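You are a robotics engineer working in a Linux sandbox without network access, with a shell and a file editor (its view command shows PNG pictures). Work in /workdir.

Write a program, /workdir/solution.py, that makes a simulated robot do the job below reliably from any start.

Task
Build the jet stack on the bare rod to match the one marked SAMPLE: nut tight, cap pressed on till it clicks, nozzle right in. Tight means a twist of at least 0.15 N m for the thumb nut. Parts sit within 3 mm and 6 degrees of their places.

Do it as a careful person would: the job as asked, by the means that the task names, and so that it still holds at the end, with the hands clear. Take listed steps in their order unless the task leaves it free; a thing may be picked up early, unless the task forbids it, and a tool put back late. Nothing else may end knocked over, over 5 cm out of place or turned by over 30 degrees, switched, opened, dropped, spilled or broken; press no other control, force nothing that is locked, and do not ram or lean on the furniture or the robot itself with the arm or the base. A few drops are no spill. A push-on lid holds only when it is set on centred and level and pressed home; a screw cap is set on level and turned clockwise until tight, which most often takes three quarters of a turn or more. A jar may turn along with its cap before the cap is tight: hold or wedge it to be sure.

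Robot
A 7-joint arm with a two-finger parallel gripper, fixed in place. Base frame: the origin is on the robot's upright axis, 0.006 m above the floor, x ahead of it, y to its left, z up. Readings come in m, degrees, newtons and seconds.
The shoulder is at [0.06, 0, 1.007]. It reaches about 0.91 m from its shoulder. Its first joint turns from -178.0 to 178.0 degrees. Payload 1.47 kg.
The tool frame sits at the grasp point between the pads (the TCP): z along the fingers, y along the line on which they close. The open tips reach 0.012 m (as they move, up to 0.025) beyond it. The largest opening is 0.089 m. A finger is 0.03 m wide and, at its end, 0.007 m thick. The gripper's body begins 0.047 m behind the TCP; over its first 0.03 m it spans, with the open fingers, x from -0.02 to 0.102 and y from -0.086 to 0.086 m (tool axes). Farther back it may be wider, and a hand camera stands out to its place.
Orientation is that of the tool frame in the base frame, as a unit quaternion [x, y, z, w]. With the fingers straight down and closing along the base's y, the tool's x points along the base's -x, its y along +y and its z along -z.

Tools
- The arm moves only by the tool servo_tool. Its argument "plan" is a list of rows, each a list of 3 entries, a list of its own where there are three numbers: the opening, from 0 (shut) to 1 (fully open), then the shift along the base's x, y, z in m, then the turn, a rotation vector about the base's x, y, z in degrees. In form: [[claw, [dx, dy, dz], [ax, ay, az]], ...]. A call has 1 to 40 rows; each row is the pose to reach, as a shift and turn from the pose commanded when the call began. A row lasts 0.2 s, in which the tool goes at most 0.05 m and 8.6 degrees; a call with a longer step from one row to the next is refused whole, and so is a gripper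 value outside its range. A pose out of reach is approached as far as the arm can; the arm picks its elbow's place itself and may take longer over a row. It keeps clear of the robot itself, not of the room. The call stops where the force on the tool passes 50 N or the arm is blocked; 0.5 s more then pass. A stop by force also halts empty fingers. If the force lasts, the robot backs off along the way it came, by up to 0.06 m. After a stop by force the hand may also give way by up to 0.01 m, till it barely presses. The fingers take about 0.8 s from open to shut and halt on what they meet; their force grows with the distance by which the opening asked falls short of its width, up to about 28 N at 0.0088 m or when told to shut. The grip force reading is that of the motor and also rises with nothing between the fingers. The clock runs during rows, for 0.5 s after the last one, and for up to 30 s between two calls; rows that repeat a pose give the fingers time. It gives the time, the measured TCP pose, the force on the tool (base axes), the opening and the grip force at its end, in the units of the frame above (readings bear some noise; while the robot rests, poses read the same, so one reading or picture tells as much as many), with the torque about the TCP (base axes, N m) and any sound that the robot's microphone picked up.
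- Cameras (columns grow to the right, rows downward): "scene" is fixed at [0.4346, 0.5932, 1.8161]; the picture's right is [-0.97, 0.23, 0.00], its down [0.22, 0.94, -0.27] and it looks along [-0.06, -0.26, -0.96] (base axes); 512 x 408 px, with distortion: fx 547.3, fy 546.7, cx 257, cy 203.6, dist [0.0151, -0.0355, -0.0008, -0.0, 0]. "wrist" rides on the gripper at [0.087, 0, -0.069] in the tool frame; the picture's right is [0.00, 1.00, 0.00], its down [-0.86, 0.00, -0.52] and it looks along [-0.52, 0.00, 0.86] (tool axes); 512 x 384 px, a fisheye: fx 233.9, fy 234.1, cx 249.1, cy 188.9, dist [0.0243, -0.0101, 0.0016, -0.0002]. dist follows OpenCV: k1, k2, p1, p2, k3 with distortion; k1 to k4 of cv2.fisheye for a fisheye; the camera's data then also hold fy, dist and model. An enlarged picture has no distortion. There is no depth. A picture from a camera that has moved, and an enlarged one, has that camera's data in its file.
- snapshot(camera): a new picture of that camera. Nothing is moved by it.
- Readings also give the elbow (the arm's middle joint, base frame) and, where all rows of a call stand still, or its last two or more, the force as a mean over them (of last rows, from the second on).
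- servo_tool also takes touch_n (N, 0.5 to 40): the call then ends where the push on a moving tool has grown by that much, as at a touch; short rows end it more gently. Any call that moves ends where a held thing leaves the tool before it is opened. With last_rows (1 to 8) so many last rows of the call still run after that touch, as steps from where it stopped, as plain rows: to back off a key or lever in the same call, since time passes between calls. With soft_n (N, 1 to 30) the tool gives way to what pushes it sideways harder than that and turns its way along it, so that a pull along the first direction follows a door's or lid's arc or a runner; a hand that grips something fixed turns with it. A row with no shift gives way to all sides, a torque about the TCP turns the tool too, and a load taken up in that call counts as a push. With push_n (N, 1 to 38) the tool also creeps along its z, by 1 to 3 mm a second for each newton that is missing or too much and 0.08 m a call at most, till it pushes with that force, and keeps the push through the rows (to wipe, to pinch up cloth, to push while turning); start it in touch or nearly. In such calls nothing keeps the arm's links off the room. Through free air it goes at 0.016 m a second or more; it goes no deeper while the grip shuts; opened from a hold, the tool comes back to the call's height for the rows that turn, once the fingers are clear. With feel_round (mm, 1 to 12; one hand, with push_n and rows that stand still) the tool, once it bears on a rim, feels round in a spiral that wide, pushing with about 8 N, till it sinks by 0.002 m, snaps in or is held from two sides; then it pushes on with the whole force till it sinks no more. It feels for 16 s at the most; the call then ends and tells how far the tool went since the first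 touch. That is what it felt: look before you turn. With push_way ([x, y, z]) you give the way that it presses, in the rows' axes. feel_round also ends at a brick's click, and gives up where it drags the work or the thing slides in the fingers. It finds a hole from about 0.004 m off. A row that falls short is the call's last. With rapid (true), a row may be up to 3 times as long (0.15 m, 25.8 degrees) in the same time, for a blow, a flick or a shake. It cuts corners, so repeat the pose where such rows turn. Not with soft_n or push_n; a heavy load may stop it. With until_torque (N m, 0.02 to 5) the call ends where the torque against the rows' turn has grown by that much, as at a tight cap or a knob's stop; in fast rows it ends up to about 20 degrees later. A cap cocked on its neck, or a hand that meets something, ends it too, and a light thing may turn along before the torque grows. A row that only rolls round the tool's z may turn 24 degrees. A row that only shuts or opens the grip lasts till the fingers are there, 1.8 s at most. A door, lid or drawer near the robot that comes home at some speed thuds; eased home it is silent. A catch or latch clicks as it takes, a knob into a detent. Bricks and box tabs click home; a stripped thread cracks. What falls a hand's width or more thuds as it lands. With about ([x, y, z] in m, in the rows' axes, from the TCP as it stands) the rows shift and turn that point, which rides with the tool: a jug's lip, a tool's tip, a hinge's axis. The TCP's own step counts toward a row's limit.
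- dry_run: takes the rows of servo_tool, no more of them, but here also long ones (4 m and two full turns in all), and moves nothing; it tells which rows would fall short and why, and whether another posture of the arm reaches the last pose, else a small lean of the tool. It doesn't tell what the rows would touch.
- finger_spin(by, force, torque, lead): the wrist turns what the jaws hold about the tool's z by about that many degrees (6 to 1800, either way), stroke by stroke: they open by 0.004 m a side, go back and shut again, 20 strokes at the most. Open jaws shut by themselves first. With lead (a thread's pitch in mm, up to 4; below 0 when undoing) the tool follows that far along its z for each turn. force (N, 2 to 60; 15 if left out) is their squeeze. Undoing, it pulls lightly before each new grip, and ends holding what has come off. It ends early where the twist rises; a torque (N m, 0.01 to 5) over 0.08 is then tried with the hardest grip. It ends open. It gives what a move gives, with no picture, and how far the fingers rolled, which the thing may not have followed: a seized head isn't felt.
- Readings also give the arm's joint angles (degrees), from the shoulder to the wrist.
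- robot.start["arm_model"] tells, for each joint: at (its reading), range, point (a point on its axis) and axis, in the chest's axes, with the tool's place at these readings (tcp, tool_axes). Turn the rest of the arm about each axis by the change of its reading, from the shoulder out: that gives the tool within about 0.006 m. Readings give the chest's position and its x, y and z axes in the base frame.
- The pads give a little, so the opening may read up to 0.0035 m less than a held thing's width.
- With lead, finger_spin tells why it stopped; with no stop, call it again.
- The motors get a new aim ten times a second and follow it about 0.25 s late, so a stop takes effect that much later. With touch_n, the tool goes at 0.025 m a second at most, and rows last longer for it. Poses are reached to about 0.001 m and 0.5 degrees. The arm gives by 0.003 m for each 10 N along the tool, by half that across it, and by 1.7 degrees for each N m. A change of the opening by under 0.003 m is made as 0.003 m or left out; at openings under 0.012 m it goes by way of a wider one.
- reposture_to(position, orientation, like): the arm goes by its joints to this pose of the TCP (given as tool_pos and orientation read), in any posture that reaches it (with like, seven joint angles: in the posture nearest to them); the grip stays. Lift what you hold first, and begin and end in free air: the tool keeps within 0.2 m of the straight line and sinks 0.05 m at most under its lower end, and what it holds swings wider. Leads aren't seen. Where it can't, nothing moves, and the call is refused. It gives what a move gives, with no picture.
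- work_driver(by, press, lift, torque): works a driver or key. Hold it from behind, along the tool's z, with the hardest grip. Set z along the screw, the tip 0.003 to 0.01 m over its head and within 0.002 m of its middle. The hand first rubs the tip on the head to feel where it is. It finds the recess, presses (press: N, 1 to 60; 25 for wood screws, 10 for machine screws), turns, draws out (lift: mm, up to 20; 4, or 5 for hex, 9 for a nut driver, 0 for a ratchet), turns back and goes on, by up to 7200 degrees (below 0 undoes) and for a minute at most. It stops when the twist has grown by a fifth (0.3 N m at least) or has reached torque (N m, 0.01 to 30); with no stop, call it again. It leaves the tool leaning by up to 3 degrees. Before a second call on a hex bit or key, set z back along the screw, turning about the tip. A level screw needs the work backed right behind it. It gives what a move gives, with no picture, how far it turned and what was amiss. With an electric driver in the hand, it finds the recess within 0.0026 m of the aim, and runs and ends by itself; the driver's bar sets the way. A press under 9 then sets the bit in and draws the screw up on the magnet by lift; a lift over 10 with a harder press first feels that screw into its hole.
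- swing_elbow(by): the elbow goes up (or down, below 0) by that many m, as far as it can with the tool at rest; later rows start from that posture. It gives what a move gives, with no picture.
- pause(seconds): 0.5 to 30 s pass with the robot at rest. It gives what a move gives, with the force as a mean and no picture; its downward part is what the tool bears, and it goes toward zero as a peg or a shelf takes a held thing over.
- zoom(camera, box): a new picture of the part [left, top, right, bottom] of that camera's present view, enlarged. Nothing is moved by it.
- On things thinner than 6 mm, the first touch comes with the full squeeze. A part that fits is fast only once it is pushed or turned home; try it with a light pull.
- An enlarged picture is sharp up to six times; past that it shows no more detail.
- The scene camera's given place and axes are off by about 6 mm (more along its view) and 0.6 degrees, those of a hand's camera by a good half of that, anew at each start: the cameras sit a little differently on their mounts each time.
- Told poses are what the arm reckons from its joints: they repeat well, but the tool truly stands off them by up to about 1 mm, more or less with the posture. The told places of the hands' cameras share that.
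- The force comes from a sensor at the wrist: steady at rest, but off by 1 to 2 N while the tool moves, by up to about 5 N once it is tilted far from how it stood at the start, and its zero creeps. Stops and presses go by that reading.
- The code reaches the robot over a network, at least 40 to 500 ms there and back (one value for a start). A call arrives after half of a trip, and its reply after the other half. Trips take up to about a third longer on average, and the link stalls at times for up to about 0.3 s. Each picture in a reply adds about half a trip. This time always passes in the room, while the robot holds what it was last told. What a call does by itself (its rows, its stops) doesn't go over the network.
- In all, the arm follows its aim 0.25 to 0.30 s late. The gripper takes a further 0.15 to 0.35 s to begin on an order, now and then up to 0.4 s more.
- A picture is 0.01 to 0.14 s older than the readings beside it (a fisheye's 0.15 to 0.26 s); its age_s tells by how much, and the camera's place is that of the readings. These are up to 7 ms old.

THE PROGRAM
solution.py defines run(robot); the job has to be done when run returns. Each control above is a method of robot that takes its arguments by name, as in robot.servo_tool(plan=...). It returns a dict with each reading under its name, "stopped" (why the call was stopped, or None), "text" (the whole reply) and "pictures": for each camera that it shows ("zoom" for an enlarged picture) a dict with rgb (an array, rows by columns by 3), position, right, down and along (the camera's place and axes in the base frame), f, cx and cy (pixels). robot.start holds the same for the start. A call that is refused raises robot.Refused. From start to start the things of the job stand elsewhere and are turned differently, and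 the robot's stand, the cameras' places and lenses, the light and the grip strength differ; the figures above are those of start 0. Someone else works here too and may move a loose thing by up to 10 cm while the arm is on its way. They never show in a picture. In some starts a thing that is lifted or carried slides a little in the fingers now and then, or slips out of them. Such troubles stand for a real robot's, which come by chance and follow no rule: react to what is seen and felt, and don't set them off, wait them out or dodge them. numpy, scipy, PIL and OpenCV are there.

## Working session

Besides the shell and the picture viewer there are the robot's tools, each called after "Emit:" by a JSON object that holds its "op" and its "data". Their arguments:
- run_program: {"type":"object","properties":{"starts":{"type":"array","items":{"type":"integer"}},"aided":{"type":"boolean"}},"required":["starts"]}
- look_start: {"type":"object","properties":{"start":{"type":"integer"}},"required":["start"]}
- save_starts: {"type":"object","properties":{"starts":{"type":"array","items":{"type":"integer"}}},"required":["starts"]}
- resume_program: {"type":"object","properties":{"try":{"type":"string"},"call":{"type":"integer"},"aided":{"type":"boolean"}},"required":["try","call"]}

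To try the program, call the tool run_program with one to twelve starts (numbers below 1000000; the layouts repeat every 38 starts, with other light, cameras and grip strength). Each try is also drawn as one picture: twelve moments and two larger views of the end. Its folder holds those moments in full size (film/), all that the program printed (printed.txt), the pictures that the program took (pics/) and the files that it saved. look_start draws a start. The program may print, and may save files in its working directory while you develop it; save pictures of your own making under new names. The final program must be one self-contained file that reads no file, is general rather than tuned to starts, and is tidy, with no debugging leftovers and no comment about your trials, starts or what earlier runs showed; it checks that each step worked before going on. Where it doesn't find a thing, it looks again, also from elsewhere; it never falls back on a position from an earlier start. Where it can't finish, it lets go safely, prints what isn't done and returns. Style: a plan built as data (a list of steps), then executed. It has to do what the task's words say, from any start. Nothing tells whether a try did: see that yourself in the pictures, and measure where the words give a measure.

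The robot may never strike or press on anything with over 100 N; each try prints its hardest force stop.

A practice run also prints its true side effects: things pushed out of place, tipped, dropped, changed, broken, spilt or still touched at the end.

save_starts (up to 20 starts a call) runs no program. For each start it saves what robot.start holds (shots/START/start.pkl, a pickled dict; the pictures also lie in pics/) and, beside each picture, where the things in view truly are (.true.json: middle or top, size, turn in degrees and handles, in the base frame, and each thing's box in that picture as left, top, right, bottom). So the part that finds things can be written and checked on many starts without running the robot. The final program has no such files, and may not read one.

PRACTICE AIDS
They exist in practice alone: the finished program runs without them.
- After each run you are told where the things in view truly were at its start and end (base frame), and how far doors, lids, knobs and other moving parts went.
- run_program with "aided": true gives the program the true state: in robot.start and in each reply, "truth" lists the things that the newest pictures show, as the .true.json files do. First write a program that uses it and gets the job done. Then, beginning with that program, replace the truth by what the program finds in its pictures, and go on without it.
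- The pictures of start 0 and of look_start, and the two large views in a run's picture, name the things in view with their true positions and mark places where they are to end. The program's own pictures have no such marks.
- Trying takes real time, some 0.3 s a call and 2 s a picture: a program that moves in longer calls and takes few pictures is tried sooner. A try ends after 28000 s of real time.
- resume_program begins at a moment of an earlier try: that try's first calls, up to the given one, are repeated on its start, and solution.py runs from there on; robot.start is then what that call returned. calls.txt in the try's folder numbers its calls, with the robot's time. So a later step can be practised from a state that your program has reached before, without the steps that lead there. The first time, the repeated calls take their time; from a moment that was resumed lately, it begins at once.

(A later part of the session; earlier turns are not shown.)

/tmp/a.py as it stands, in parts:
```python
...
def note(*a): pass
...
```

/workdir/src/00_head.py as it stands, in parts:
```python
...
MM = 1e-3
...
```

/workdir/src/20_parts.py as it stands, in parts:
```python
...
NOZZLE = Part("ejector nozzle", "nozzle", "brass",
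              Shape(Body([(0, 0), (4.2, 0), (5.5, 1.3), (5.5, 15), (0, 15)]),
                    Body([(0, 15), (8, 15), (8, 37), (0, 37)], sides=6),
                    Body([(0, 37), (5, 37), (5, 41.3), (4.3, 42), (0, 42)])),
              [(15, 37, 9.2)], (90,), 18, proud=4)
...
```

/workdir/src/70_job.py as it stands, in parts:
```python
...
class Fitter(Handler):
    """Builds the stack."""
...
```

```bash
cd /workdir && cat src/40_model.py src/65_grasp.py
```

```text
# ---------------------------------------------------------------- the robot and the room

FULL_OPENING = 0.0888


def hand_axes(yaw, tilt):
    """Fingers down and the camera looking toward yaw; tilt leans the hand over to its camera."""
    return turn(Z, yaw) @ turn(Y, 180 - tilt)


def finger_reach(width):
    """How far the tips stand beyond the TCP; they draw back as the jaws open."""
    return np.interp(width / MM, (0, 15, 23, 36, 49, 63, 76, 89), (24.5, 25.2, 25.1, 24.3, 22.9, 20.3, 16.8, 12)) * MM


def loft(sections, gap):
    """Points on the skin round rectangles (z, x from, x to, y from, y to)."""
    points = []
    for a, b in zip(np.array(sections, float), np.array(sections[1:], float)):
        for level, (z, x0, x1, y0, y1) in enumerate(np.linspace(a, b, int(np.abs(b - a).max() / gap) + 2)):
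            x, y = np.meshgrid(np.linspace(x0, x1, int((x1 - x0) / gap) + 2),
                               np.linspace(y0, y1, int((y1 - y0) / gap) + 2))
            skin = np.ones(x.shape, bool)
            skin[1:-1, 1:-1] = not points
            if level or not points:
                points.append(np.c_[x[skin], y[skin], np.full(skin.sum(), z)])
    return np.vstack(points) * MM


HAND_BODY = np.vstack([
    loft([(-47, -20, 20, -50, 50), (-60, -22, 22, -56, 56), (-150, -37, 37, -54, 54), (-180, -37, 37, -52, 52)], 12),
    loft([(-83, -55, -30, -16, 16), (-120, -55, -30, -16, 16)], 9),
    loft([(-62, 96, 100, -13, 13), (-75, 75, 107, -13, 13), (-85, 68, 112, -13, 13),
          (-98, 52, 91, -13, 13), (-128, 30, 45, -7, 7)], 8)])


@lru_cache(64)
def hand_points(width):
    """The hand's skin in the tool frame."""
    tip, pad = finger_reach(width) / MM, width / 2 / MM
    knuckle = 57 + 0.7 * pad
    finger = loft([(tip, -13, 13, pad, pad + 7), (tip - 2, -15, 15, pad, pad + 7), (tip - 36, -15, 15, pad, pad + 11),
                   (tip - 43, -13, 13, pad, pad + 18), (tip - 70, -8, 8, pad + 10, knuckle),
                   (tip - 85, -8, 8, pad + 10, knuckle)], 8)
    return np.vstack([finger, finger * (1, -1, 1), HAND_BODY])


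def behind_hand(tool, width, eye, points, margin):
    """Which points the fingers or the palm hide from the hand camera."""
    tip, pad = finger_reach(width) / MM, width / 2 / MM
    finger = [((-16, pad + 1, -50), (16, pad + 12, tip + 1)), ((-14, pad + 1, -70), (14, 90, tip - 40))]
    other_finger = [((a[0], -b[1], a[2]), (b[0], -a[1], b[2])) for a, b in finger]
    palm = [((-22, -58, -150), (22, 58, -45))]
    eye = tool.inv(eye)
    rays = tool.inv(points) - eye + 1e-12
    hidden = np.zeros(rays.shape[:-1], bool)
    for low, high in np.array(finger + other_finger + palm) * MM:
        a, b = (low - margin - eye) / rays, (high + margin - eye) / rays
        hidden |= np.maximum(np.minimum(a, b).max(-1), 0) < np.minimum(np.maximum(a, b).min(-1), 1)
    return hidden


def behind_posts(posts, eye, points, margin):
    """Which points upright posts (x, y, top, radius) hide from eye."""
    rays, hidden = eye - points, np.zeros(points.shape[:-1], bool)
    run, rise = flat(rays), np.maximum(rays[..., 2], 1e-6)
    for post in posts:
        under = np.minimum((post[2] + margin - points[..., 2]) / rise, 1)
        nearest = np.clip(((post[:3] - points) * run).sum(-1) / ((run * run).sum(-1) + 1e-12), 0, np.maximum(under, 0))
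        hidden |= (under > 0) & (apart(points + rays * nearest[..., None], post[:3]) < post[3] + margin)
    return hidden


class Chain:
    """The arm's kinematics, for many postures at once."""

    def __init__(self, start):
        model, chest = start["arm_model"], Pose(start["chest position"], np.transpose(start["chest axes"]))
        self.at, self.range = np.array(model["at"]), np.array(model["range"])
        self.points, self.axes = chest(model["point"]), unit(model["axis"]) @ chest.R.T
        self.tool = chest @ Pose(model["tcp"], np.transpose(model["tool_axes"]))
        self.shoulder = self.points[0]

    def forward(self, joints):
        """The tool's places and axes, and the places and axes of the joints."""
        joints = np.atleast_2d(joints)
        R, p = np.tile(np.eye(3), (len(joints), 1, 1)), np.zeros((len(joints), 3))
        places, axes = [], []
        for point, axis, by in zip(self.points, self.axes, np.radians(joints - self.at).T):
            places.append(R @ point + p)
            axes.append(R @ axis)
            R = R @ Rotation.from_rotvec(np.outer(by, axis)).as_matrix()
            p = places[-1] - R @ point
        return R @ self.tool.p + p, R @ self.tool.R, np.stack(places, 1), np.stack(axes, 1)

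    def poses(self, joints):
        return [Pose(p, R) for p, R in zip(*self.forward(joints)[:2])]

    def solve(self, poses, like=None):
        """Elbow-up joints for each pose (from like on, if given), and how awkward they are:
        about 0 for an easy posture, infinite where there is none."""
        goal_p, goal_R = np.array([pose.p for pose in poses]), np.array([pose.R for pose in poses])
        joints = self.first_guess(goal_p, goal_R) if like is None else np.zeros((len(poses), 7)) + like
        joints[:, 0] += joints[:, 2] * np.cos(np.radians(joints[:, 1]))
        joints[:, 2] = 0
        free = [0, 1, 3, 4, 5, 6]
        for _ in range(30):
            p, R, places, axes = self.forward(joints)
            miss = np.c_[goal_p - p, 0.3 * Rotation.from_matrix(goal_R @ R.transpose(0, 2, 1)).as_rotvec()]
            slopes = np.dstack([np.cross(axes, p[:, None] - places), 0.3 * axes])[:, free]
            if np.abs(miss).max() < 1e-4:
                break
            step = np.degrees(np.linalg.solve(slopes @ slopes.transpose(0, 2, 1) + 1e-4 * np.eye(6),
                                              slopes @ miss[..., None]))[..., 0]
            joints[:, free] += step / np.maximum(np.abs(step).max(1, keepdims=True) / 25, 1)
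        if like is None:
            joints = (joints + 180) % 360 - 180
        spare = np.minimum(joints - self.range[:, 0], self.range[:, 1] - joints).min(1)
        agility = np.linalg.svd(slopes, compute_uv=False)[:, -1]
        folded = joints[:, 3] - 140
        strain = np.clip(1 - spare / 25, 0, 1) + np.clip(1 - agility / 0.09, 0, 1) * 2 + np.clip(folded / 15, 0, 2)
        possible = (np.abs(miss).max(1) < 3e-4) & (spare > 5) & (agility > 0.015) & (folded < 25)
        return joints, np.where(possible & (joints[:, 3] > 28), strain, np.inf)

    def first_guess(self, places, axes):
        wrist = places - 0.25 * axes[:, :, 2] - self.shoulder
        out = np.hypot(wrist[:, 0], wrist[:, 1]) - 0.06
        bend = np.degrees(np.arccos(np.minimum(np.hypot(out, wrist[:, 2]) / 0.65, 0.97)))
        joints = np.zeros((len(places), 7))
        joints[:, 0] = heading(wrist.T)
        joints[:, 1] = 80 - heading((out, wrist[:, 2])) - 1.1 * bend
        joints[:, 3] = 23 + 2 * bend
        joint_axes = self.forward(joints)[3]
        forearm, hinge = joint_axes[:, 4], joint_axes[:, 5]
        along, aside, under = ((axes[:, :, 2] * v).sum(1) for v in (forearm, hinge, np.cross(hinge, forearm)))
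        side = np.where(under < -np.abs(aside), -1, 1)
        joints[:, 4] = heading((under * side, aside * side))
        joints[:, 5] = heading((along, np.hypot(under, aside) * side))
        roll = self.forward(joints)[1].transpose(0, 2, 1) @ axes
        joints[:, 6] = heading((roll[:, 0, 0], roll[:, 1, 0]))
        return joints


class Room:
    """What stands on the bench, as upright posts (x, y, top, radius), with the wall behind."""

    def __init__(self, chain, stand, sample, front, wall):
        self.chain, self.stand, self.sample = chain, stand, sample
        self.front, self.mat_end, self.wall = front, wall, wall
        self.loose, self.built = {}, []

    @property
    def level(self):
        return self.stand.p[2]

    @property
    def back(self):
        return self.stand.R[:, 1]

    def settle(self, part, pose, eye):
        """Slides a pose along the line of sight till the part rests on the bench or on a stand's plate."""
        sight = (pose.p - eye) / (pose.p - eye)[2]
        pose = pose + sight * (self.level - lowest(part, pose))
        points = np.vstack([stand.inv(pose(hull(part))) for stand in (self.stand, self.sample)])
        over_plate = (np.abs(points[:, :2]) < PLATE_CORNER[:2] - 3 * MM).all(1)
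        return pose + sight * (PLATE_CORNER[2] - points[over_plate, 2]).max(initial=0)

    def add(self, part, pose):
        """Puts a loose part on the map. The wall, which is reckoned on the near side, must lie behind it."""
        self.loose[part] = pose
        self.wall = min(self.wall + max(0.5 * MM - self.gap_to_wall(pose(hull(part))), 0), self.mat_end + 6 * MM)

    def out_of_port(self, tip):
        """The shift that draws the nozzle's tip clear of the port, if it is in there."""
        x, y, _ = self.stand.inv(tip)
        return self.stand.R[:, 0] * max(PORT_MOUTH + 4 * MM - x, 0) * (x > 0 and abs(y) < 0.011)

    def posts(self, without=()):
        posts = [self.stand_posts(self.sample, PARTS, sign=True)]
        if STAND not in without:
            posts.append(self.stand_posts(self.stand, self.built))
        for part, pose in self.loose.items():
            if part not in without:
                rise = np.sqrt(1.0001 - pose.axis[2] ** 2) * part.radius
                spots = pose(np.outer((0.15, 0.5, 0.85) if part is NOZZLE else (0, 1), Z * part.height))
                posts.append([(*(spot + Z * rise), part.radius) for spot in spots])
        return np.vstack(posts)

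    @staticmethod
    def stand_posts(stand, parts, sign=False):
        posts = [(0, 0, ROD_TOP / MM, 3), (0, 0, 36, 22), (0, 0, 30, 33), (41, 0, 29, 13), (0, 0, 6, 54)]
        for x, y in product((-1, 1), repeat=2):
            posts += [(34 * x, 30 * y, 6, 22), (44 * x, 40 * y, 6, 14), (44 * x, 40 * y, 9, 5)]
        posts += [(0, 0, (p.seat + p.height) / MM, p.radius / MM) for p in parts if p is not NOZZLE]
        posts += [(x, 0, 26, 10) for x in (56, 68) if NOZZLE in parts]
        posts += [(x, -25, 41, 6) for x in range(-152, -54, 6) if sign]
        posts = np.array(posts) * MM
        return np.c_[stand(posts[:, :3]), posts[:, 3]]

    @staticmethod
    def gap_to_posts(points, posts, within=0.04):
        """The least distance between points and posts, up to within."""
        points = points[points[:, 2] < posts[:, 2].max() + within]
        if len(points):
            outside = np.maximum(points.min(0) - posts[:, :3], (posts[:, :3] - points.max(0)) * (1, 1, 0))
            posts = posts[(outside - np.outer(posts[:, 3], (1, 1, 0))).max(1) < within]
        for x, y, top, radius in posts:
            low = points[points[:, 2] < top + within]
            if len(low):
                aside, above = np.hypot(low[:, 0] - x, low[:, 1] - y) - radius, low[:, 2] - top
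                within = min(within, np.hypot(np.maximum(aside, 0), np.maximum(above, 0)).min())
        return within

    def gap_to_wall(self, points):
        return self.wall - ((points - self.stand.p) @ self.back).max()

    def hand_gap(self, points, posts):
        return min(self.gap_to_wall(points), self.gap_to_posts(points, posts))

    def travel_gap(self, points, posts):
        """Also counts the layer over the bench where a part may stand that is not on the map."""
        return min(self.hand_gap(points, posts), points[:, 2].min() - self.level - TALLEST)

    def arm_gaps(self, joints, posts):
        """For each posture, the room round the wrist and the forearm."""
        p, R, places, axes = self.chain.forward(joints)
        spine = [p - R[:, :, 2] * back for back in (0.2, 0.25)]
        hinge = [places[:, 5] + axes[:, 5] * aside for aside in (-0.06, 0, 0.06)]
        spine += hinge + [(point + spine[0]) / 2 for point in hinge]
        spine += [places[:, 5] - axes[:, 4] * back for back in (0.08, 0.16, 0.24)]
        return np.array([min(self.gap_to_wall(s), self.gap_to_posts(s, posts, 0.1), s[:, 2].min() - self.level) - 0.05
                         for s in np.stack(spine, 1)])



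# ---------------------------------------------------------------- choosing a grasp

PAD = 15 * MM           # half the width of a finger
SQUEEZE = 9 * MM        # how much less than a part's width the jaws are told to open
PLAY = 8 * MM           # how much more than its width they open to take it or let it go
LEAST_GAP = 0.2 * MM    # the room round the hand below which it does not even feel its way


@dataclass
class Hold:
    """A part between the fingers."""
    part: Part
    pose: Pose          # in the tool frame
    width: float
    tilt: float         # of the hand as it takes the part
    square: bool        # whether the pads bear on its sides; any other hold only serves to move it
    cost: float

    @property
    def askew(self):
        """Whether this is the nozzle with an edge on top, where the sample has a flat."""
        return self.part is NOZZLE and 8 < heading(self.pose.inv.axis) % 60 < 52

    def tilt_for(self, lean):
        """The hand's tilt at which the part leans by so much, away from the camera."""
        return (heading(self.pose.axis[::-2]) - lean) % 360 - 180


def pinch_lines(part, axis):
    """Where the pads can bear on a resting part, as lines (from, to, the width there, the lowest the tips may go)."""
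    if not np.isclose(axis[1], 0):
        face = X * min(part.section[part.section[:, 1] == end, 0].max() for end in (0, part.height))
        width = np.abs(axis[:2]) @ (2 * part.radius, part.height)
        return [(Z * part.height / 2 - face, Z * part.height / 2 + face, width, 0)]
    return [(Z * start, Z * end, 2 * radius, start * upper)
            for upper, (start, end, radius) in enumerate(part.bands[:2 if axis[2] == 1 else 1])]


def pinches(part, axes, tilt):
    """The holds that a hand with that tilt, looking along x, can get on a part that rests with those axes."""
    pose, hand = resting(part, 0 * Z, axes), hand_axes(0, tilt)
    for start, end, width, floor in pinch_lines(part, pose.axis):
        line = pose(np.linspace(start, end, 24))
        aim, tip = line[line[:, 2] > line[:, 2].max() - 16 * MM].mean(0), finger_reach(width - 2 * MM)
        for aside in np.linspace(-11, 11, 13) * MM:
            corner = aim[2] - aside * hand[2, 0] - PAD * abs(hand[2, 0])
            deepest = (corner - floor - 1.2 * MM) / -hand[2, 2]
            for depth in {min(deepest, 8 * MM), min(deepest, 3 * MM)}:
                tool = Pose(aim - hand @ (aside, 0, tip - depth), hand)
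                x, _, z = tool.inv(line).T
                covered = ((np.abs(x) < PAD - MM) & (z < tip)).mean() * np.linalg.norm(end - start)
                if covered > 1.4 * MM:
                    cost = (8 * MM / covered + 0.4 * (aside / PAD) ** 2 - depth / 0.03 + abs(tilt) / 60
                            + 0.5 * (tilt < 0) + 2 * (floor > 0) + 12 * abs(pose.axis[0] * pose.axis[1]))
                    yield Hold(part, tool.inv @ pose, width, tilt, np.isclose(pose.axis[1], 0), cost)


def seat_poses(hold):
    """The tool poses, in the stand's frame, that have a held part on its seat."""
    spins = [-heading(hold.pose.inv.axis)] if hold.part is NOZZLE else range(0, 360, 10)
    return [seat_of(hold.part) @ Pose(R=turn(Z, spin)) @ hold.pose.inv for spin in spins]


def suits(room, hold, leeway=0.0):
    """Whether a part that is held so can be brought all the way to its seat, in sight of the camera."""
    if not hold.square or not -12 < hold.tilt_for(-90 if hold.part is NOZZLE else 0) < 48:
        return False
    tool, posts = seat_poses(hold)[0] + seat_of(hold.part).axis * leeway, room.stand_posts(Pose(), room.built)
    return (min(room.gap_to_posts(tool(HAND_BODY), posts), tool(HAND_BODY)[:, 2].min()) > 7 * MM - leeway
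            and room.gap_to_posts(tool(hand_points(hold.width)), posts) > 0.2 * MM)


def landing(hold):
    """The best way to put a held part down, as (cost, the hand's tilt, the height to let go at).
    A part that cannot be stood up in one go is set on its lower edge, or laid on its side.
    The last resort is to put it down as it was taken."""
    def drop_at(tilt):
        tool = Pose(R=hand_axes(0, tilt))
        hand = min(tool(hand_points(hold.width))[:, 2].min() - 0.5 * MM, tool(HAND_BODY)[:, 2].min() - 7 * MM)
        return max(lowest(hold.part, tool @ hold.pose) - hand, 0)

    if not hold.square:
        return 5, hold.tilt, 0
    part, ways = hold.part, [(np.inf, hold.tilt, drop_at(hold.tilt))]
    steady, on_edge = part.leans, 84 if part.kind == "skirt" else 0.7 * heading((part.height / 2, part.radius))
    leans = [(lean, abs(lean) / 12) for lean in range(-84, 85, 6) if abs(lean) <= on_edge and 0 in steady]
    leans += [(side * lean, ((lean - steady[0]) / 40) ** 2) for lean in steady for side in (-1, 1)]
    leans += [(lean + 180, cost) for lean, cost in leans if part.kind == "tube"]
    for lean, cost in leans:
        tilt = hold.tilt_for(lean)
        if -80 < tilt < 46:
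            drop = drop_at(tilt)
            if drop <= 6 * MM * (lean % 90 == 0):
                ways.append((cost + drop / (3 * MM) + (tilt / 70) ** 2, tilt, drop))
    return min(ways)


def swivel(hold, tool, steps):
    """Tool poses that lower a skirt from its edge onto its base. It swivels between the fingers as they go upright."""
    pose, part = tool @ hold.pose, hold.part
    hinge, lean, tilt = unit(np.cross(pose.axis, Z)), angle(pose.axis, Z), angle(tool.axis, -Z)
    if part.kind != "skirt" or not 33 < lean < 90:
        return []
    edge, pinch = pose.p + np.cross(pose.axis, hinge) * part.radius, pose(Z * part.bands[0, :2].mean())
    return [Pose(edge + turn(hinge, share * (lean - 20)) @ (pinch - edge), turn(hinge, -share * tilt)) @ (tool + -pinch)
            for share in np.linspace(0, 1, steps)]


def useful_holds(room, part, axes):
    """Holds that suit the part's seat, and dearer ones that only serve to put it down in a better way."""
    for tilt in (0, 8, 16, 20, 23, 29, 33, 36, 39, 42, -8, -16, -25, -35, -45, -52, -59, -66):
        holds = list(pinches(part, axes, tilt))
        for hold in holds:
            hold.cost += 0 if suits(room, hold) else 10 + landing(hold)[0]
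        for rank, hold in enumerate(cheapest(holds)):
            hold.cost += 3 * bool(rank)
            yield hold


def roomy(arm, room, ways, skin, without=()):
    """Those of ways that leave room for the hand and that the arm can follow, the best first."""
    def crowding(gap):
        return 12 * MM / gap - 0.3 + 16 * (gap < 5 * MM) if gap > LEAST_GAP else np.inf

    posts = room.posts(without)
    for way in ways:
        for pose in way.poses[::-1]:
            if way.gap > LEAST_GAP:
                way.gap = min(way.gap, room.hand_gap(pose(skin), posts), pose(HAND_BODY)[:, 2].min() - room.level)
    ways = arm.ranked([way for way in ways if way.gap > LEAST_GAP])
    for way in ways:
        way.cost += crowding(min(way.gap, room.arm_gaps(way.postures, posts).min()))
    return cheapest(ways)


def plan_grasps(arm, room, part):
    """Ways from above a part down to a grasp, the best first."""
    pose, ways = room.loose[part], []
    lean, on_rod = angle(pose.axis, Z), apart(pose.p, room.stand.p) < part.radius
    if abs(lean - 90) > 70:
        choices = [(hold, range(0, 360, 5)) for hold in useful_holds(room, part, turn(Y, 180 * (lean > 90)))]
    else:
        pose = Pose(pose.p, turn(Z, heading(pose.axis)) @ turn(Y, lean))
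        yaws = [0, 180, 90, 270, *(heading(pose.axis) - heading(room.back) + np.arange(0, 360, 30))]
        choices = [(hold, [0]) for yaw in (yaws if abs(lean - 90) < 10 else yaws[:2])
                   for hold in useful_holds(room, part, turn(Z, yaw) @ turn(Y, lean))]
    lift = Z * (room.level + ROD_TOP + 0.016 - lowest(part, pose) if on_rod else TALLEST + 0.016)
    for hold, spins in sorted(choices, key=lambda choice: choice[0].cost):
        if (ways and ways[0].cost < hold.cost) or (on_rod and not suits(room, hold)):
            break
        skin = hand_points(hold.width + PLAY)
        tools = [pose @ Pose(R=turn(Z, spin)) @ hold.pose.inv for spin in spins]
        new = [Way(hold.cost, [tool + lift, tool], hold) for tool in tools if tool(skin)[:, 2].min() > room.level]
        ways = cheapest(ways + roomy(arm, room, new, skin, (part, STAND) if on_rod else (part,)))
    return ways


def confinement(room, spot, posts):
    """How hard it is for the hand to get at a part at spot."""
    y, gaps = room.stand.inv(spot)[1], apart(posts[:, :3], spot) - posts[:, 3]
    rooms = np.r_[(room.wall - y) / 3, (y - room.front) / 2, gaps.min(), gaps[posts[:, 2] > room.level + 0.1].min() / 4]
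    return (0.03 / np.maximum(rooms, 2 * MM)).sum() + ((apart(spot, room.chain.shoulder) - 0.52) / 0.15) ** 2


def plan_landings(arm, room, hold):
    """Ways to put a held part down at an open spot, the best first."""
    _, tilt, drop = landing(hold)
    posts, ways, up = room.posts(), [], Z * (TALLEST + 0.016)
    spots = ground(room.stand, (-0.4, 0.45), (room.front + 0.07, room.wall - 0.1), 0.03).reshape(-1, 3)
    costs = np.array([confinement(room, spot, posts) + apart(spot, arm.pose.p) / 0.2 for spot in spots])
    for index, yaw in product(costs.argsort()[:25], range(0, 360, 20)):
        spot = spots[index]
        pose = resting(hold.part, spot + Z * drop, hand_axes(yaw, tilt) @ hold.pose.R)
        tools = swivel(hold, pose @ hold.pose.inv, 3) or [pose @ hold.pose.inv]
        handy = room.stand.R[:, 0] if hold.part is NOZZLE else flat(spot - room.chain.shoulder)
        askew = angle(pose.axis, handy) * (abs(pose.axis[2]) < 0.1)
        ways.append(Way(costs[index] + askew / 60, [tools[0] + up, *tools, tools[-1] + up]))
    return roomy(arm, room, ways, np.vstack([hand_points(hold.width + PLAY), hold.pose(hull(hold.part))]))
```

```bash
cd /workdir && W=170 dev/lg 035_start68 | sed -n '660,725p'; grep -n "PORT_MOUTH\|NOZZLE" src/20_parts.py src/35_find.py
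```

```text
src/20_parts.py:49:NOZZLE = Part("ejector nozzle", "nozzle", "brass",
src/20_parts.py:58:PARTS = [*STACK, NUT, CAP, NOZZLE]
src/20_parts.py:63:PORT_MOUTH = 50 * MM
src/20_parts.py:70:         pose=Pose(Z * NOZZLE.seat, turn(Y, 90))),
src/20_parts.py:76:    if part is NOZZLE:
src/20_parts.py:77:        return Pose((PORT_MOUTH - part.bands[0, 0], 0, part.seat), turn(Y, 90))
src/35_find.py:137:    return [pose @ Pose(R=turn(Z, roll)) for pose in poses for roll in range(0, 60 if part is NOZZLE else 1, 10)]
src/35_find.py:156:    droops = np.interp(outs, (0, 6 * MM, 12 * MM), (3, 6, 15)) * (part is NOZZLE)
src/35_find.py:158:    return fit_part(view, part, rolled(part, poses), 6 * MM, loosely(1.5 * MM, 2 * (part is NOZZLE), 2),
```

```bash
cd /workdir && cat dev/lg; cut -c1-190 runs/035_start68/log.txt | sed -n '664,725p'; sed -n 40,105p src/20_parts.py
```

```text
#!/bin/bash
# lg RUN [from-regex] : short log
cat /workdir/runs/$1/log.txt | sed -n "/${2:-.}/,\$p" | grep -v -e track -e ' pause ' -e ' zoom ' -e ' snapshot ' | sed -e "s/servo_tool//" -e "s/'//g" -e 's/ J \[[^]]*\]//' -e 's/ M \[[^]]*\]//' -e 's/  */ /g' | cut -c1-${W:-220}
   track [-0.23  0.24  0.28  0.08  0.09  0.06]
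seated cold cap 0.7756 [ 0.    0.04 -0.5 ] 0.3704
STEP put the ejector nozzle in its place
MARK 350 350
  #351 servo_tool {'rows': 12, 'd': [140.4, -59.1, -182.0]} t 818.7 p [588.6 222.  826.4] F [-0.2  0.9 -0.3] M [-0.14 -0.05 -0.01] w 26.0 0.0 J [18 32  3 97  6 56 56]  
begin get at the ejector nozzle 0.9163 0.0194 8.0
  #352 pause {'seconds': 0.5} t 820.0 p [588.1 222.2 826.5] F [-0.4  0.9 -0.5] M [-0.16 -0.07 -0.01] w 26.0 0.0 J [18 31  3 97  6 56 56]  
  #353 zoom {'box': [186, 145, 298, 257]}
   track [-0.16 -0.23 -0.28 -0.08 -0.21 -0.23]
pick ejector nozzle 0.6798 [ 0.27 -1.34  0.03] lean 90.0
  #354 servo_tool {'rows': 1, 'd': [0.5, -1.0, 0.0]} t 821.6 p [588.6 221.1 826.6] F [-0.6  0.7 -0.6] M [-0.12 -0.1  -0.01] w 26.0 0.1 J [18 32  3 97  6 56 55]  
  #355 servo_tool {'touch_n': 3.0, 'rows': 13, 'd': [0.0, 0.0, -47.7]} t 825.0 p [588.9 221.5 778.9] F [-0.7  0.9  0. ] M [-0.17 -0.13  0.  ] w 26.0 0.0 J [18 36  3 98  6 50 55]  
  #356 servo_tool {'rows': 1, 'd': [0.0, 0.0, 0.0]} t 826.6 p [588.9 221.4 778.9] F [-0.6  0.7 -0.3] M [-0.14 -0.12  0.01] w 18.5 20.2 J [18 36  3 98  6 50 55]  
  #357 servo_tool {'rows': 4, 'd': [0.0, 0.0, 47.7]} t 828.3 p [588.7 221.3 826.7] F [-0.3  0.6 -1.1] M [-0.11 -0.08 -0.01] w 18.5 20.3 J [17 32  3 96  6 56 55]  
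  #358 pause {'seconds': 0.5} t 829.6 p [588.8 221.2 826.6] F [-0.8  0.5 -1.1] M [-0.1  -0.14 -0.02] w 18.5 20.1 J [17 32  3 96  6 56 55]  
  #359 zoom {'box': [180, 197, 300, 317]}
   track [ 0.41  0.01 -0.04  0.15  0.26  0.01]
held ejector nozzle 0.5546 shift [ 0.24 -0.06  0.03] turn [-0.26  0.2   0.17] w 18.5
  #360 servo_tool {'rows': 4, 'd': [-89.2, -21.5, 2.3]} t 832.3 p [499.1 199.7 828.8] F [-0.4  0.7 -0.7] M [-0.13 -0.08  0.  ] w 18.5 20.4 J [ 20  15   2 123  10  44  71]  
begin get to the stand 0.0376 0.04 8.2008
  #361 servo_tool {'touch_n': 3, 'rows': 9, 'd': [0.0, 0.0, -40.0]} t 834.9 p [499.4 200.  789.1] F [-0.6  0.4 -0.8] M [-0.09 -0.11 -0.01] w 18.5 20.8 J [ 20  20   2 124  11  39  70]  
  #362 pause {'seconds': 0.5} t 836.1 p [499.4 200.  789.2] F [-0.4  0.6 -1. ] M [-0.11 -0.08 -0.01] w 18.5 20.3 J [ 20  20   2 124  11  39  70]  
  #363 zoom {'box': [167, 236, 315, 384]}
   track [-0.02  0.03  0.05 -0.34 -0.17  0.1 ]
stand 0.5249 [ 0.1  -0.36 -0.73]
  #364 zoom {'box': [179, 196, 301, 318]}
   track [-0.11 -0.    0.   -0.    0.    0.  ]
held ejector nozzle 0.385 shift [ 0.46 -0.69 -0.51] turn [ 4.14 -0.03 -0.26] w 18.5
  #365 servo_tool {'rows': 1, 'd': [-0.4, -0.2, -1.2]} t 839.5 p [499.6 199.6 787.7] F [-0.7  0.5 -0.6] M [-0.09 -0.13 -0.02] w 18.5 20.5 J [ 20  20   2 124  12  39  70]  
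  #366 servo_tool {'touch_n': 7, 'rows': 18, 'd': [-15.6, 24.5, 0.0]} t 843.8 p [485.2 221.4 788.3] F [ 1.7 -3.5 -0.1] M [-0.17 -0.15 -0.02] w 18.5 20.3 J [ 22  19   3 125  12  38  73]  
offer ejector nozzle [0. 0. 0.] [-0.57  0.38  1.09]
  #367 servo_tool {'rows': 1, 'd': [1.9, -2.8, 0.6]} t 844.8 p [485.3 221.3 788.2] F [ 0.4 -0.3 -0.6] M [-0.13 -0.12 -0.01] w 18.5 20.8 J [ 22  19   3 125  12  38  73]  
  #368 servo_tool {'rows': 1, 'd': [0.0, 0.0, 0.0]} t 846.6 p [485.3 221.3 788.2] F [-0.3  0.8 -0.3] M [-0.13 -0.07  0.  ] w 26.5 0.0 J [ 22  19   3 125  12  38  72]  
  #369 servo_tool {'rows': 5, 'd': [4.6, -7.1, 59.4]} t 848.4 p [490.1 214.3 848.3] F [-0.3  1.2 -0.4] M [-0.2  -0.07  0.  ] w 26.5 0.1 J [ 21  12   2 123  11  47  73]  
  #370 pause {'seconds': 0.5} t 849.7 p [489.9 214.7 847.9] F [-0.3  1.  -0.7] M [-0.17 -0.07  0.  ] w 26.5 0.0 J [ 21  12   2 123  11  47  73]  
  #371 zoom {'box': [188, 146, 296, 254]}
   track [ 0.07  0.73  0.36  0.14  0.04 -0.26]
seated ejector nozzle 0.6129 [-0.61 -0.11  1.52] 2.4852
STEP push the ejector nozzle right in
MARK 371 371
  #372 servo_tool {'rows': 3, 'd': [17.9, -28.3, -26.9]} t 852.1 p [508.3 186.5 821.3] F [-0.6  0.6  0.3] M [-0.11 -0.1  -0.01] w 0.0 20.7 J [ 24  15  -1 124   0  41  80]  
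begin get behind the ejector nozzle 0.0146 0.04 0.0
  #373 servo_tool {'touch_n': 3, 'rows': 8, 'd': [0.0, 0.0, -40.0]} t 854.5 p [507.4 186.1 780.7] F [-0.8  0.5  0.1] M [-0.1  -0.13  0.  ] w 0.0 20.4 J [ 23  20  -1 125   0  35  80]  
  #374 servo_tool {'rows': 1, 'd': [0.0, -0.0, -0.0]} t 855.4 p [507.5 186.2 781. ] F [-0.9  0.3  0.1] M [-0.07 -0.16  0.  ] w 0.0 21.4 J [ 23  20  -1 125   0  35  80]  
  #375 servo_tool {'touch_n': 3.0, 'rows': 18, 'd': [-14.0, 21.9, 0.0]} t 859.3 p [497.5 202.6 781.3] F [-0.5 -0.1 -0.1] M [-0.11 -0.16 -0.01] w 0.0 21.7 J [ 25  20   0 126   0  35  82]  STO
  #376 servo_tool {'push_n': 8, 'push_way': [-0.53705612920679, 0.8435465097322254, 1.1877426971117753e-13], 'rows': 6, 'd': [0.0, 0.0, 0.0]} t 861.2 p [497.2 203.3 782.3] F [ 3.5 -6.8  2.8]
press 8 -0.0369
  #377 servo_tool {'rows': 6, 'd': [11.5, -18.1, -0.0]} t 863.2 p [505.2 190.6 780.7] F [-0.8  0.3 -0.1] M [-0.07 -0.14  0.  ] w 0.0 20.6 J [ 24  20  -1 125   0  35  80]  
  #378 servo_tool {'rows': 4, 'd': [2.8, -4.2, 40.5]} t 864.8 p [508.2 185.8 821.8] F [-1.   1.1 -0.4] M [-0.19 -0.17 -0.01] w 0.0 20.7 J [ 24  15  -1 124   0  41  80]  
  #379 pause {'seconds': 0.5} t 866.0 p [508.1 185.9 821.5] F [-0.7  1.  -0.4] M [-0.18 -0.12 -0.01] w 0.0 21.0 J [ 24  15  -1 124   0  41  80]  
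  #380 zoom {'box': [189, 214, 295, 320]}
   track [-0.   -0.21  0.25 -0.09  0.01  0.14]
seated ejector nozzle 0.0 [0. 0. 0.] 0.0
  #381 servo_tool {'rows': 9, 'd': [-55.9, -15.5, 71.1]} t 869.1 p [452.2 170.2 893.1] F [-0.8  1.  -0.6] M [-0.15 -0.14 -0.05] w 0.0 20.9 J [ 22  -8  -2 142  18  37 119]  
  #382 pause {'seconds': 0.5} t 870.4 p [452.2 170.4 892.3] F [-0.7  0.8 -0.5] M [-0.12 -0.13 -0.05] w 0.0 20.9 J [ 22  -8  -2 142  18  37 119]  
  #383 zoom {'box': [185, 133, 287, 235]}
   track [ 0.22 -0.44 -0.    0.11 -0.18 -0.19]
on stand ejector nozzle 0.6189 [-0.41 -0.21  0.91] 2.9594
STEP take the hand clear
MARK 383 383
  #384 servo_tool {'rows': 5, 'd': [-32.8, -18.0, 135.6]} t 873.5 p [ 418.9  152.7 1027.8] F [-0.8  0.9 -0.3] M [-0.13 -0.15 -0.06] w 0.0 20.7 J [ 20 -23  -4 132  13  64 114]  
PRINT The stack is built: nut tight, cap clicked on, nozzle right in.


RING = Part("splash ring", "tube", "copper", tube(29.4, 24.4, 10, 1.25), [(0, 10, 29.4)], (0, 90), 30)
NUT = Part("thumb nut", "nut", "brass",
           Shape(Body([(3.3, 1), (4.3, 0), (6.8, 0), (6.8, 3), (10.8, 3), (10.8, 13), (3.3, 13)])),
           [(3, 13, 11)], (0, 180, 90), 160, proud=6)
CAP = Part("cold cap", "cap", "copper",
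           Shape(Body([(0, 9), (3.3, 9), (3.3, 1), (4.3, 0), (14, 0), (14, 13), (13, 14), (0, 14)])),
           [(0, 13, 14)], (0, 180, 90), 176, proud=1)
NOZZLE = Part("ejector nozzle", "nozzle", "brass",
              Shape(Body([(0, 0), (4.2, 0), (5.5, 1.3), (5.5, 15), (0, 15)]),
                    Body([(0, 15), (8, 15), (8, 37), (0, 37)], sides=6),
                    Body([(0, 37), (5, 37), (5, 41.3), (4.3, 42), (0, 42)])),
              [(15, 37, 9.2)], (90,), 18, proud=4)
STACK = [chimney("widest", 24, 32, 30), RING, skirt("widest", 29.5, 19.5, 16.1, 53),
         chimney("wide", 19, 28, 67), skirt("wide", 24.5, 14.5, 11.1, 86),
         chimney("narrow", 14, 26, 100), skirt("narrow", 19.5, 10, 6.6, 117),
         chimney("narrowest", 9.5, 24, 131), skirt("narrowest", 15, 8, 0, 146)]
PARTS = [*STACK, NUT, CAP, NOZZLE]
TALLEST = STACK[0].height

# A stand's frame: on the bench under its rod, x out of its port, y toward the wall.
ROD_TOP = 183.4 * MM
PORT_MOUTH = 50 * MM
WORKPLACE = 0.58        # how far to each side of the stand the bench is kept clear for this job
PLATE_CORNER = np.array([54, 50, 6]) * MM
STAND = Shape(
    Body([(0, 6), (32.9, 6), (32.9, 29), (31.9, 30), (21.1, 30), (21.1, 34.5), (19.6, 36), (2.95, 36),
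          (2.95, 181.4), (1.95, 183.4), (0, 183.4)]),
    Body([(0, 30), (11, 30), (11, 49.9), (7, 50), (5.8, 48.8), (5.8, 31), (0, 31)],
         pose=Pose(Z * NOZZLE.seat, turn(Y, 90))),
    *(Body([(0, 6), (4, 6), (4, 9), (0, 9)], 6, Pose((x * MM, y * MM, 0))) for x in (-44, 44) for y in (-40, 40)))


def seat_of(part):
    """A part's pose in its stand's frame once it is home."""
    if part is NOZZLE:
        return Pose((PORT_MOUTH - part.bands[0, 0], 0, part.seat), turn(Y, 90))
    return Pose(Z * part.seat)


def assembly(parts):
    return Shape(*STAND.bodies, *(Body(body.section / MM, body.sides, seat_of(part) @ body.pose)
                                  for part in parts for body in part.shape.bodies))


def middle(part, pose):
    return pose(Z * part.height / 2)


def lowest(part, pose):
    """The height of a part's lowest point."""
    return pose.p[2] + (part.section @ (-np.hypot(*pose.axis[:2]), pose.axis[2])).min()


def resting(part, spot, axes):
    """A part's pose with those axes and its middle over spot, which is on the bench."""
    pose = Pose(spot - axes[:, 2] * part.height / 2, axes)
    return pose + Z * (spot[2] - lowest(part, pose))


def hull(part):
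    """Points on a part's outer rims."""
    a, section = np.radians(range(0, 360, 20)), part.section
    rims = [(section[section[:, 1] == z, 0].max(), z) for z in np.unique(section[:, 1])]
    return np.vstack([np.c_[np.cos(a) * r, np.sin(a) * r, 0 * a + z] for r, z in rims])
```

```bash
cd /workdir && cat > dev/x_short.py <<'EOF'
# dev: leave the nozzle short of its seat on the first attempts
_SHORT = [9.5, 11, 12.5, 14]
_wh = Fitter.work_home
def _short(self, seat):
    if self.held.part is NOZZLE and _SHORT:
        s = _SHORT.pop(0); note("HARNESS short", s)
        return _wh(self, seat + seat.axis * s * MM)
    return _wh(self, seat)
Fitter.work_home = _short
EOF
python dev/build.py dev/x_short.py 035_start68:350
```

```text
resume 035_start68 call 350
1919 lines
```

Emit:
{"op": "resume_program", "data": {"try": "035_start68", "call": 350, "aided": true}}

```text
start 68: the program ran to its end; ended at 1121 s after 186 calls; force stops 0; side effects: none; picture: runs/041_start68/film.png
truly, at the start (base frame, m): splash ring middle [0.206, 0.401, 0.755], turned -24.0 degrees; widest chimney middle [0.563, 0.317, 0.766], turned 59.0 degrees; widest skirt middle [0.35, 0.21, 0.76], turned -37.0 degrees; wide chimney middle [0.389, 0.066, 0.764], turned -165.0 degrees; wide skirt middle [0.285, 0.3, 0.76], turned 145.0 degrees; narrow chimney middle [0.456, 0.093, 0.763], turned 5.0 degrees; narrow skirt middle [0.412, 0.387, 0.76], turned 7.0 degrees; narrowest chimney middle [0.537, -0.101, 0.762], turned 150.0 degrees; narrowest skirt middle [0.522, 0.393, 0.757], turned 6.0 degrees; ejector nozzle middle [0.577, 0.23, 0.758], turned -38.0 degrees; thumb nut middle [0.654, -0.043, 0.756], turned 28.0 degrees; cold cap middle [0.583,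 0.047, 0.757], turned 99.0 degrees
truly, at the end (base frame, m): splash ring middle [0.448, 0.281, 0.785], turned -69.0 degrees; widest chimney middle [0.448, 0.281, 0.796], turned 113.0 degrees; widest skirt middle [0.448, 0.281, 0.813], turned -64.0 degrees; wide chimney middle [0.448, 0.282, 0.831], turned 157.0 degrees; wide skirt middle [0.447, 0.282, 0.846], turned -168.0 degrees; narrow chimney middle [0.447, 0.281, 0.863], turned 48.0 degrees; narrow skirt middle [0.448, 0.281, 0.877], turned -6.0 degrees; narrowest chimney middle [0.448, 0.281, 0.893], turned -162.0 degrees; narrowest skirt middle [0.448, 0.281, 0.902], turned -2.0 degrees; ejector nozzle middle [0.478, 0.233, 0.767], turned 118.0 degrees; cold cap middle [0.447, 0.281, 0.933], turned -149.0 degrees
Could not put the ejector nozzle in its place: the ejector nozzle is not on its seat
Could not put the ejector nozzle in its place: the ejector nozzle is not on its seat
Could not put the ejector nozzle in its place: the ejector nozzle is not on its seat
Could not put the ejector nozzle in its place: the ejector nozzle is not on its seat
The stack is built: nut tight, cap clicked on, nozzle right in.
```

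```bash
cd /workdir && W=150 dev/lg 041_start68 | grep -v "^ *#" | head -90
```

```text
calib [447.85 280.9 749.7 ] -57.5165 [ 3.87 -3.55 0.91] [ 0.15 0.23 -0.39] 0
room -0.216 0.176
STEP put the ejector nozzle in its place
MARK 351 351
begin get at the ejector nozzle 0.9164 0.0194 8.0
pick ejector nozzle 0.6498 [ 0.54 -1.38 0. ] lean 90.0
held ejector nozzle 0.5714 shift [ 0.37 -0.11 -0.04] turn [ 0.73 -0.01 0.1 ] w 18.5
begin get to the stand 0.037 0.04 7.9838
stand 0.5462 [-0.16 -0.22 -0.6 ]
held ejector nozzle 0.5443 shift [-0.32 0.04 0.2 ] turn [-0.2 -0.18 -0.06] w 18.5
HARNESS short 9.5
offer ejector nozzle [0. 0. 0.] [ 0.08 0.43 -2.53]
seated ejector nozzle 0.6244 [-0.47 -0.54 7.99] 8.4126
on stand ejector nozzle 0.6736 [-0.36 -0.25 6.95] 8.7603
PRINT Could not put the ejector nozzle in its place: the ejector nozzle is not on its seat
STEP put the ejector nozzle in its place
MARK 376 376
on stand ejector nozzle 0.6587 [-0.54 -0.04 7.4 ] 8.8796
begin get at the ejector nozzle 1.6317 0.0107 16.0
pick ejector nozzle 0.6328 [ 0. -0.37 0.03] lean 98.8619
held ejector nozzle 0.5901 shift [ 0.24 -0.09 -0.13] turn [0.66 1.29 0.29] w 18.5
begin get to the stand 0.0144 0.04 8.4253
stand 0.5254 [ 0.03 -0.32 -0.79]
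held ejector nozzle 0.5194 shift [ 0.15 -0.01 -0.17] turn [ 0.28 -0.1 -0.07] w 18.5
HARNESS short 11
offer ejector nozzle [0. 0. 0.] [-0.32 0.24 -2.58]
seated ejector nozzle 0.5015 [ 1.65 -0.09 10.4 ] 6.2022
on stand ejector nozzle 0.5759 [-0.86 -0.24 8.9 ] 12.7531
PRINT Could not put the ejector nozzle in its place: the ejector nozzle is not on its seat
STEP put the ejector nozzle in its place
MARK 404 404
on stand ejector nozzle 0.5913 [-0.64 -0.25 8.5 ] 12.7549
begin get at the ejector nozzle 1.6677 0.0114 20.0
pick ejector nozzle 0.6297 [ 0.69 -0.43 0.04] lean 102.7027
held ejector nozzle 0.5437 shift [ 0.02 -0.69 0.74] turn [42.83 -0.08 -4.61] w 16.8
begin put the ejector nozzle down 2.2926 0.04 6.9145
 ? ejector nozzle 90 0.7482
scan [199.37 -1.78 0. ] ejector nozzle 0.7482 90.0
begin get at the ejector nozzle 0.5967 0.04 8.0
pick ejector nozzle 0.6818 [ 0.3 -1.16 0.01] lean 90.0
held ejector nozzle 0.5905 shift [ 0.84 0.02 -0.71] turn [-0.27 0.24 -0.08] w 18.5
begin get to the stand 0.018 0.04 8.2349
stand 0.5264 [-0.14 -0.26 -0.45]
held ejector nozzle 0.5432 shift [ 0. 0.01 -0.01] turn [-0.32 -0.03 0.1 ] w 18.5
HARNESS short 12.5
offer ejector nozzle [0. 0. 0.] [ 0.15 0.36 -1.56]
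seated ejector nozzle 0.4578 [ 0.41 -0.26 14.96] 7.7223
on stand ejector nozzle 0.6343 [ 0.29 0.28 11.65] 16.358
PRINT Could not put the ejector nozzle in its place: the ejector nozzle is not on its seat
STEP put the ejector nozzle in its place
MARK 451 451
on stand ejector nozzle 0.6659 [ 0.2 0.25 11.57] 17.0197
begin get at the ejector nozzle 1.7847 0.014 23.0
pick ejector nozzle 0.645 [-0.23 -0.49 0.1 ] lean 106.9777
held ejector nozzle 0.5813 shift [ 0.27 0.23 -0.36] turn [-0.5 -0.62 -0.35] w 18.5
begin get to the stand 0.0338 0.04 5.4038
stand 0.5363 [ 0.19 -0.32 -0.56]
held ejector nozzle 0.552 shift [ 0.24 0.06 -0.44] turn [-0.11 -0.32 -0.1 ] w 18.5
HARNESS short 14
offer ejector nozzle [0. 0. 0.] [ 0.05 -0.15 -2.58]
seated ejector nozzle 0.3864 [ 0.82 1.12 16.43] 6.5902
on stand ejector nozzle 0.6789 [ 0.28 0.24 11.72] 16.7781
PRINT Could not put the ejector nozzle in its place: the ejector nozzle is not on its seat
STEP put the ejector nozzle in its place
MARK 479 479
on stand ejector nozzle 0.6671 [ 0.39 0.32 11.76] 16.9396
begin get at the ejector nozzle 1.8096 0.0136 23.0
pick ejector nozzle 0.6465 [-0.38 -0.55 0.19] lean 106.7731
held ejector nozzle 0.5357 shift [ 1.1 -0.02 -0.76] turn [28.8 0.93 -3.37] w 16.0
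begin put the ejector nozzle down 2.2751 0.04 7.1755
 ? ejector nozzle 90 0.7472
scan [199.32 5.85 0. ] ejector nozzle 0.7472 90.0
begin get at the ejector nozzle 0.5979 0.04 8.0
pick ejector nozzle 0.6445 [-0.11 -1.04 0.01] lean 90.0
held ejector nozzle 0.5981 shift [-0.06 -0.04 -0.32] turn [ 0.35 -0.27 0.06] w 18.5
begin get to the stand 0.023 0.04 7.734
stand 0.5358 [-0.12 0.02 -0.55]
held ejector nozzle 0.4276 shift [ 0.28 -0. -0.21] turn [ 5.53 0.04 -0.74] w 18.5
offer ejector nozzle [0. 0. 0.] [-0.05 0.26 1.46]
seated ejector nozzle 0.6531 [-0.48 -0.13 1.7 ] 3.7431
STEP push the ejector nozzle right in
MARK 523 523
begin get behind the ejector nozzle 0.0205 0.04 0.0
press 8 0.1166
seated ejector nozzle 0.0 [0. 0. 0.] 3.0
on stand ejector nozzle 0.652 [-0.49 -0.16 0.44] 4.4595
STEP take the hand clear
MARK 535 535
PRINT The stack is built: nut tight, cap clicked on, nozzle right in.
cpu 34.6043
```

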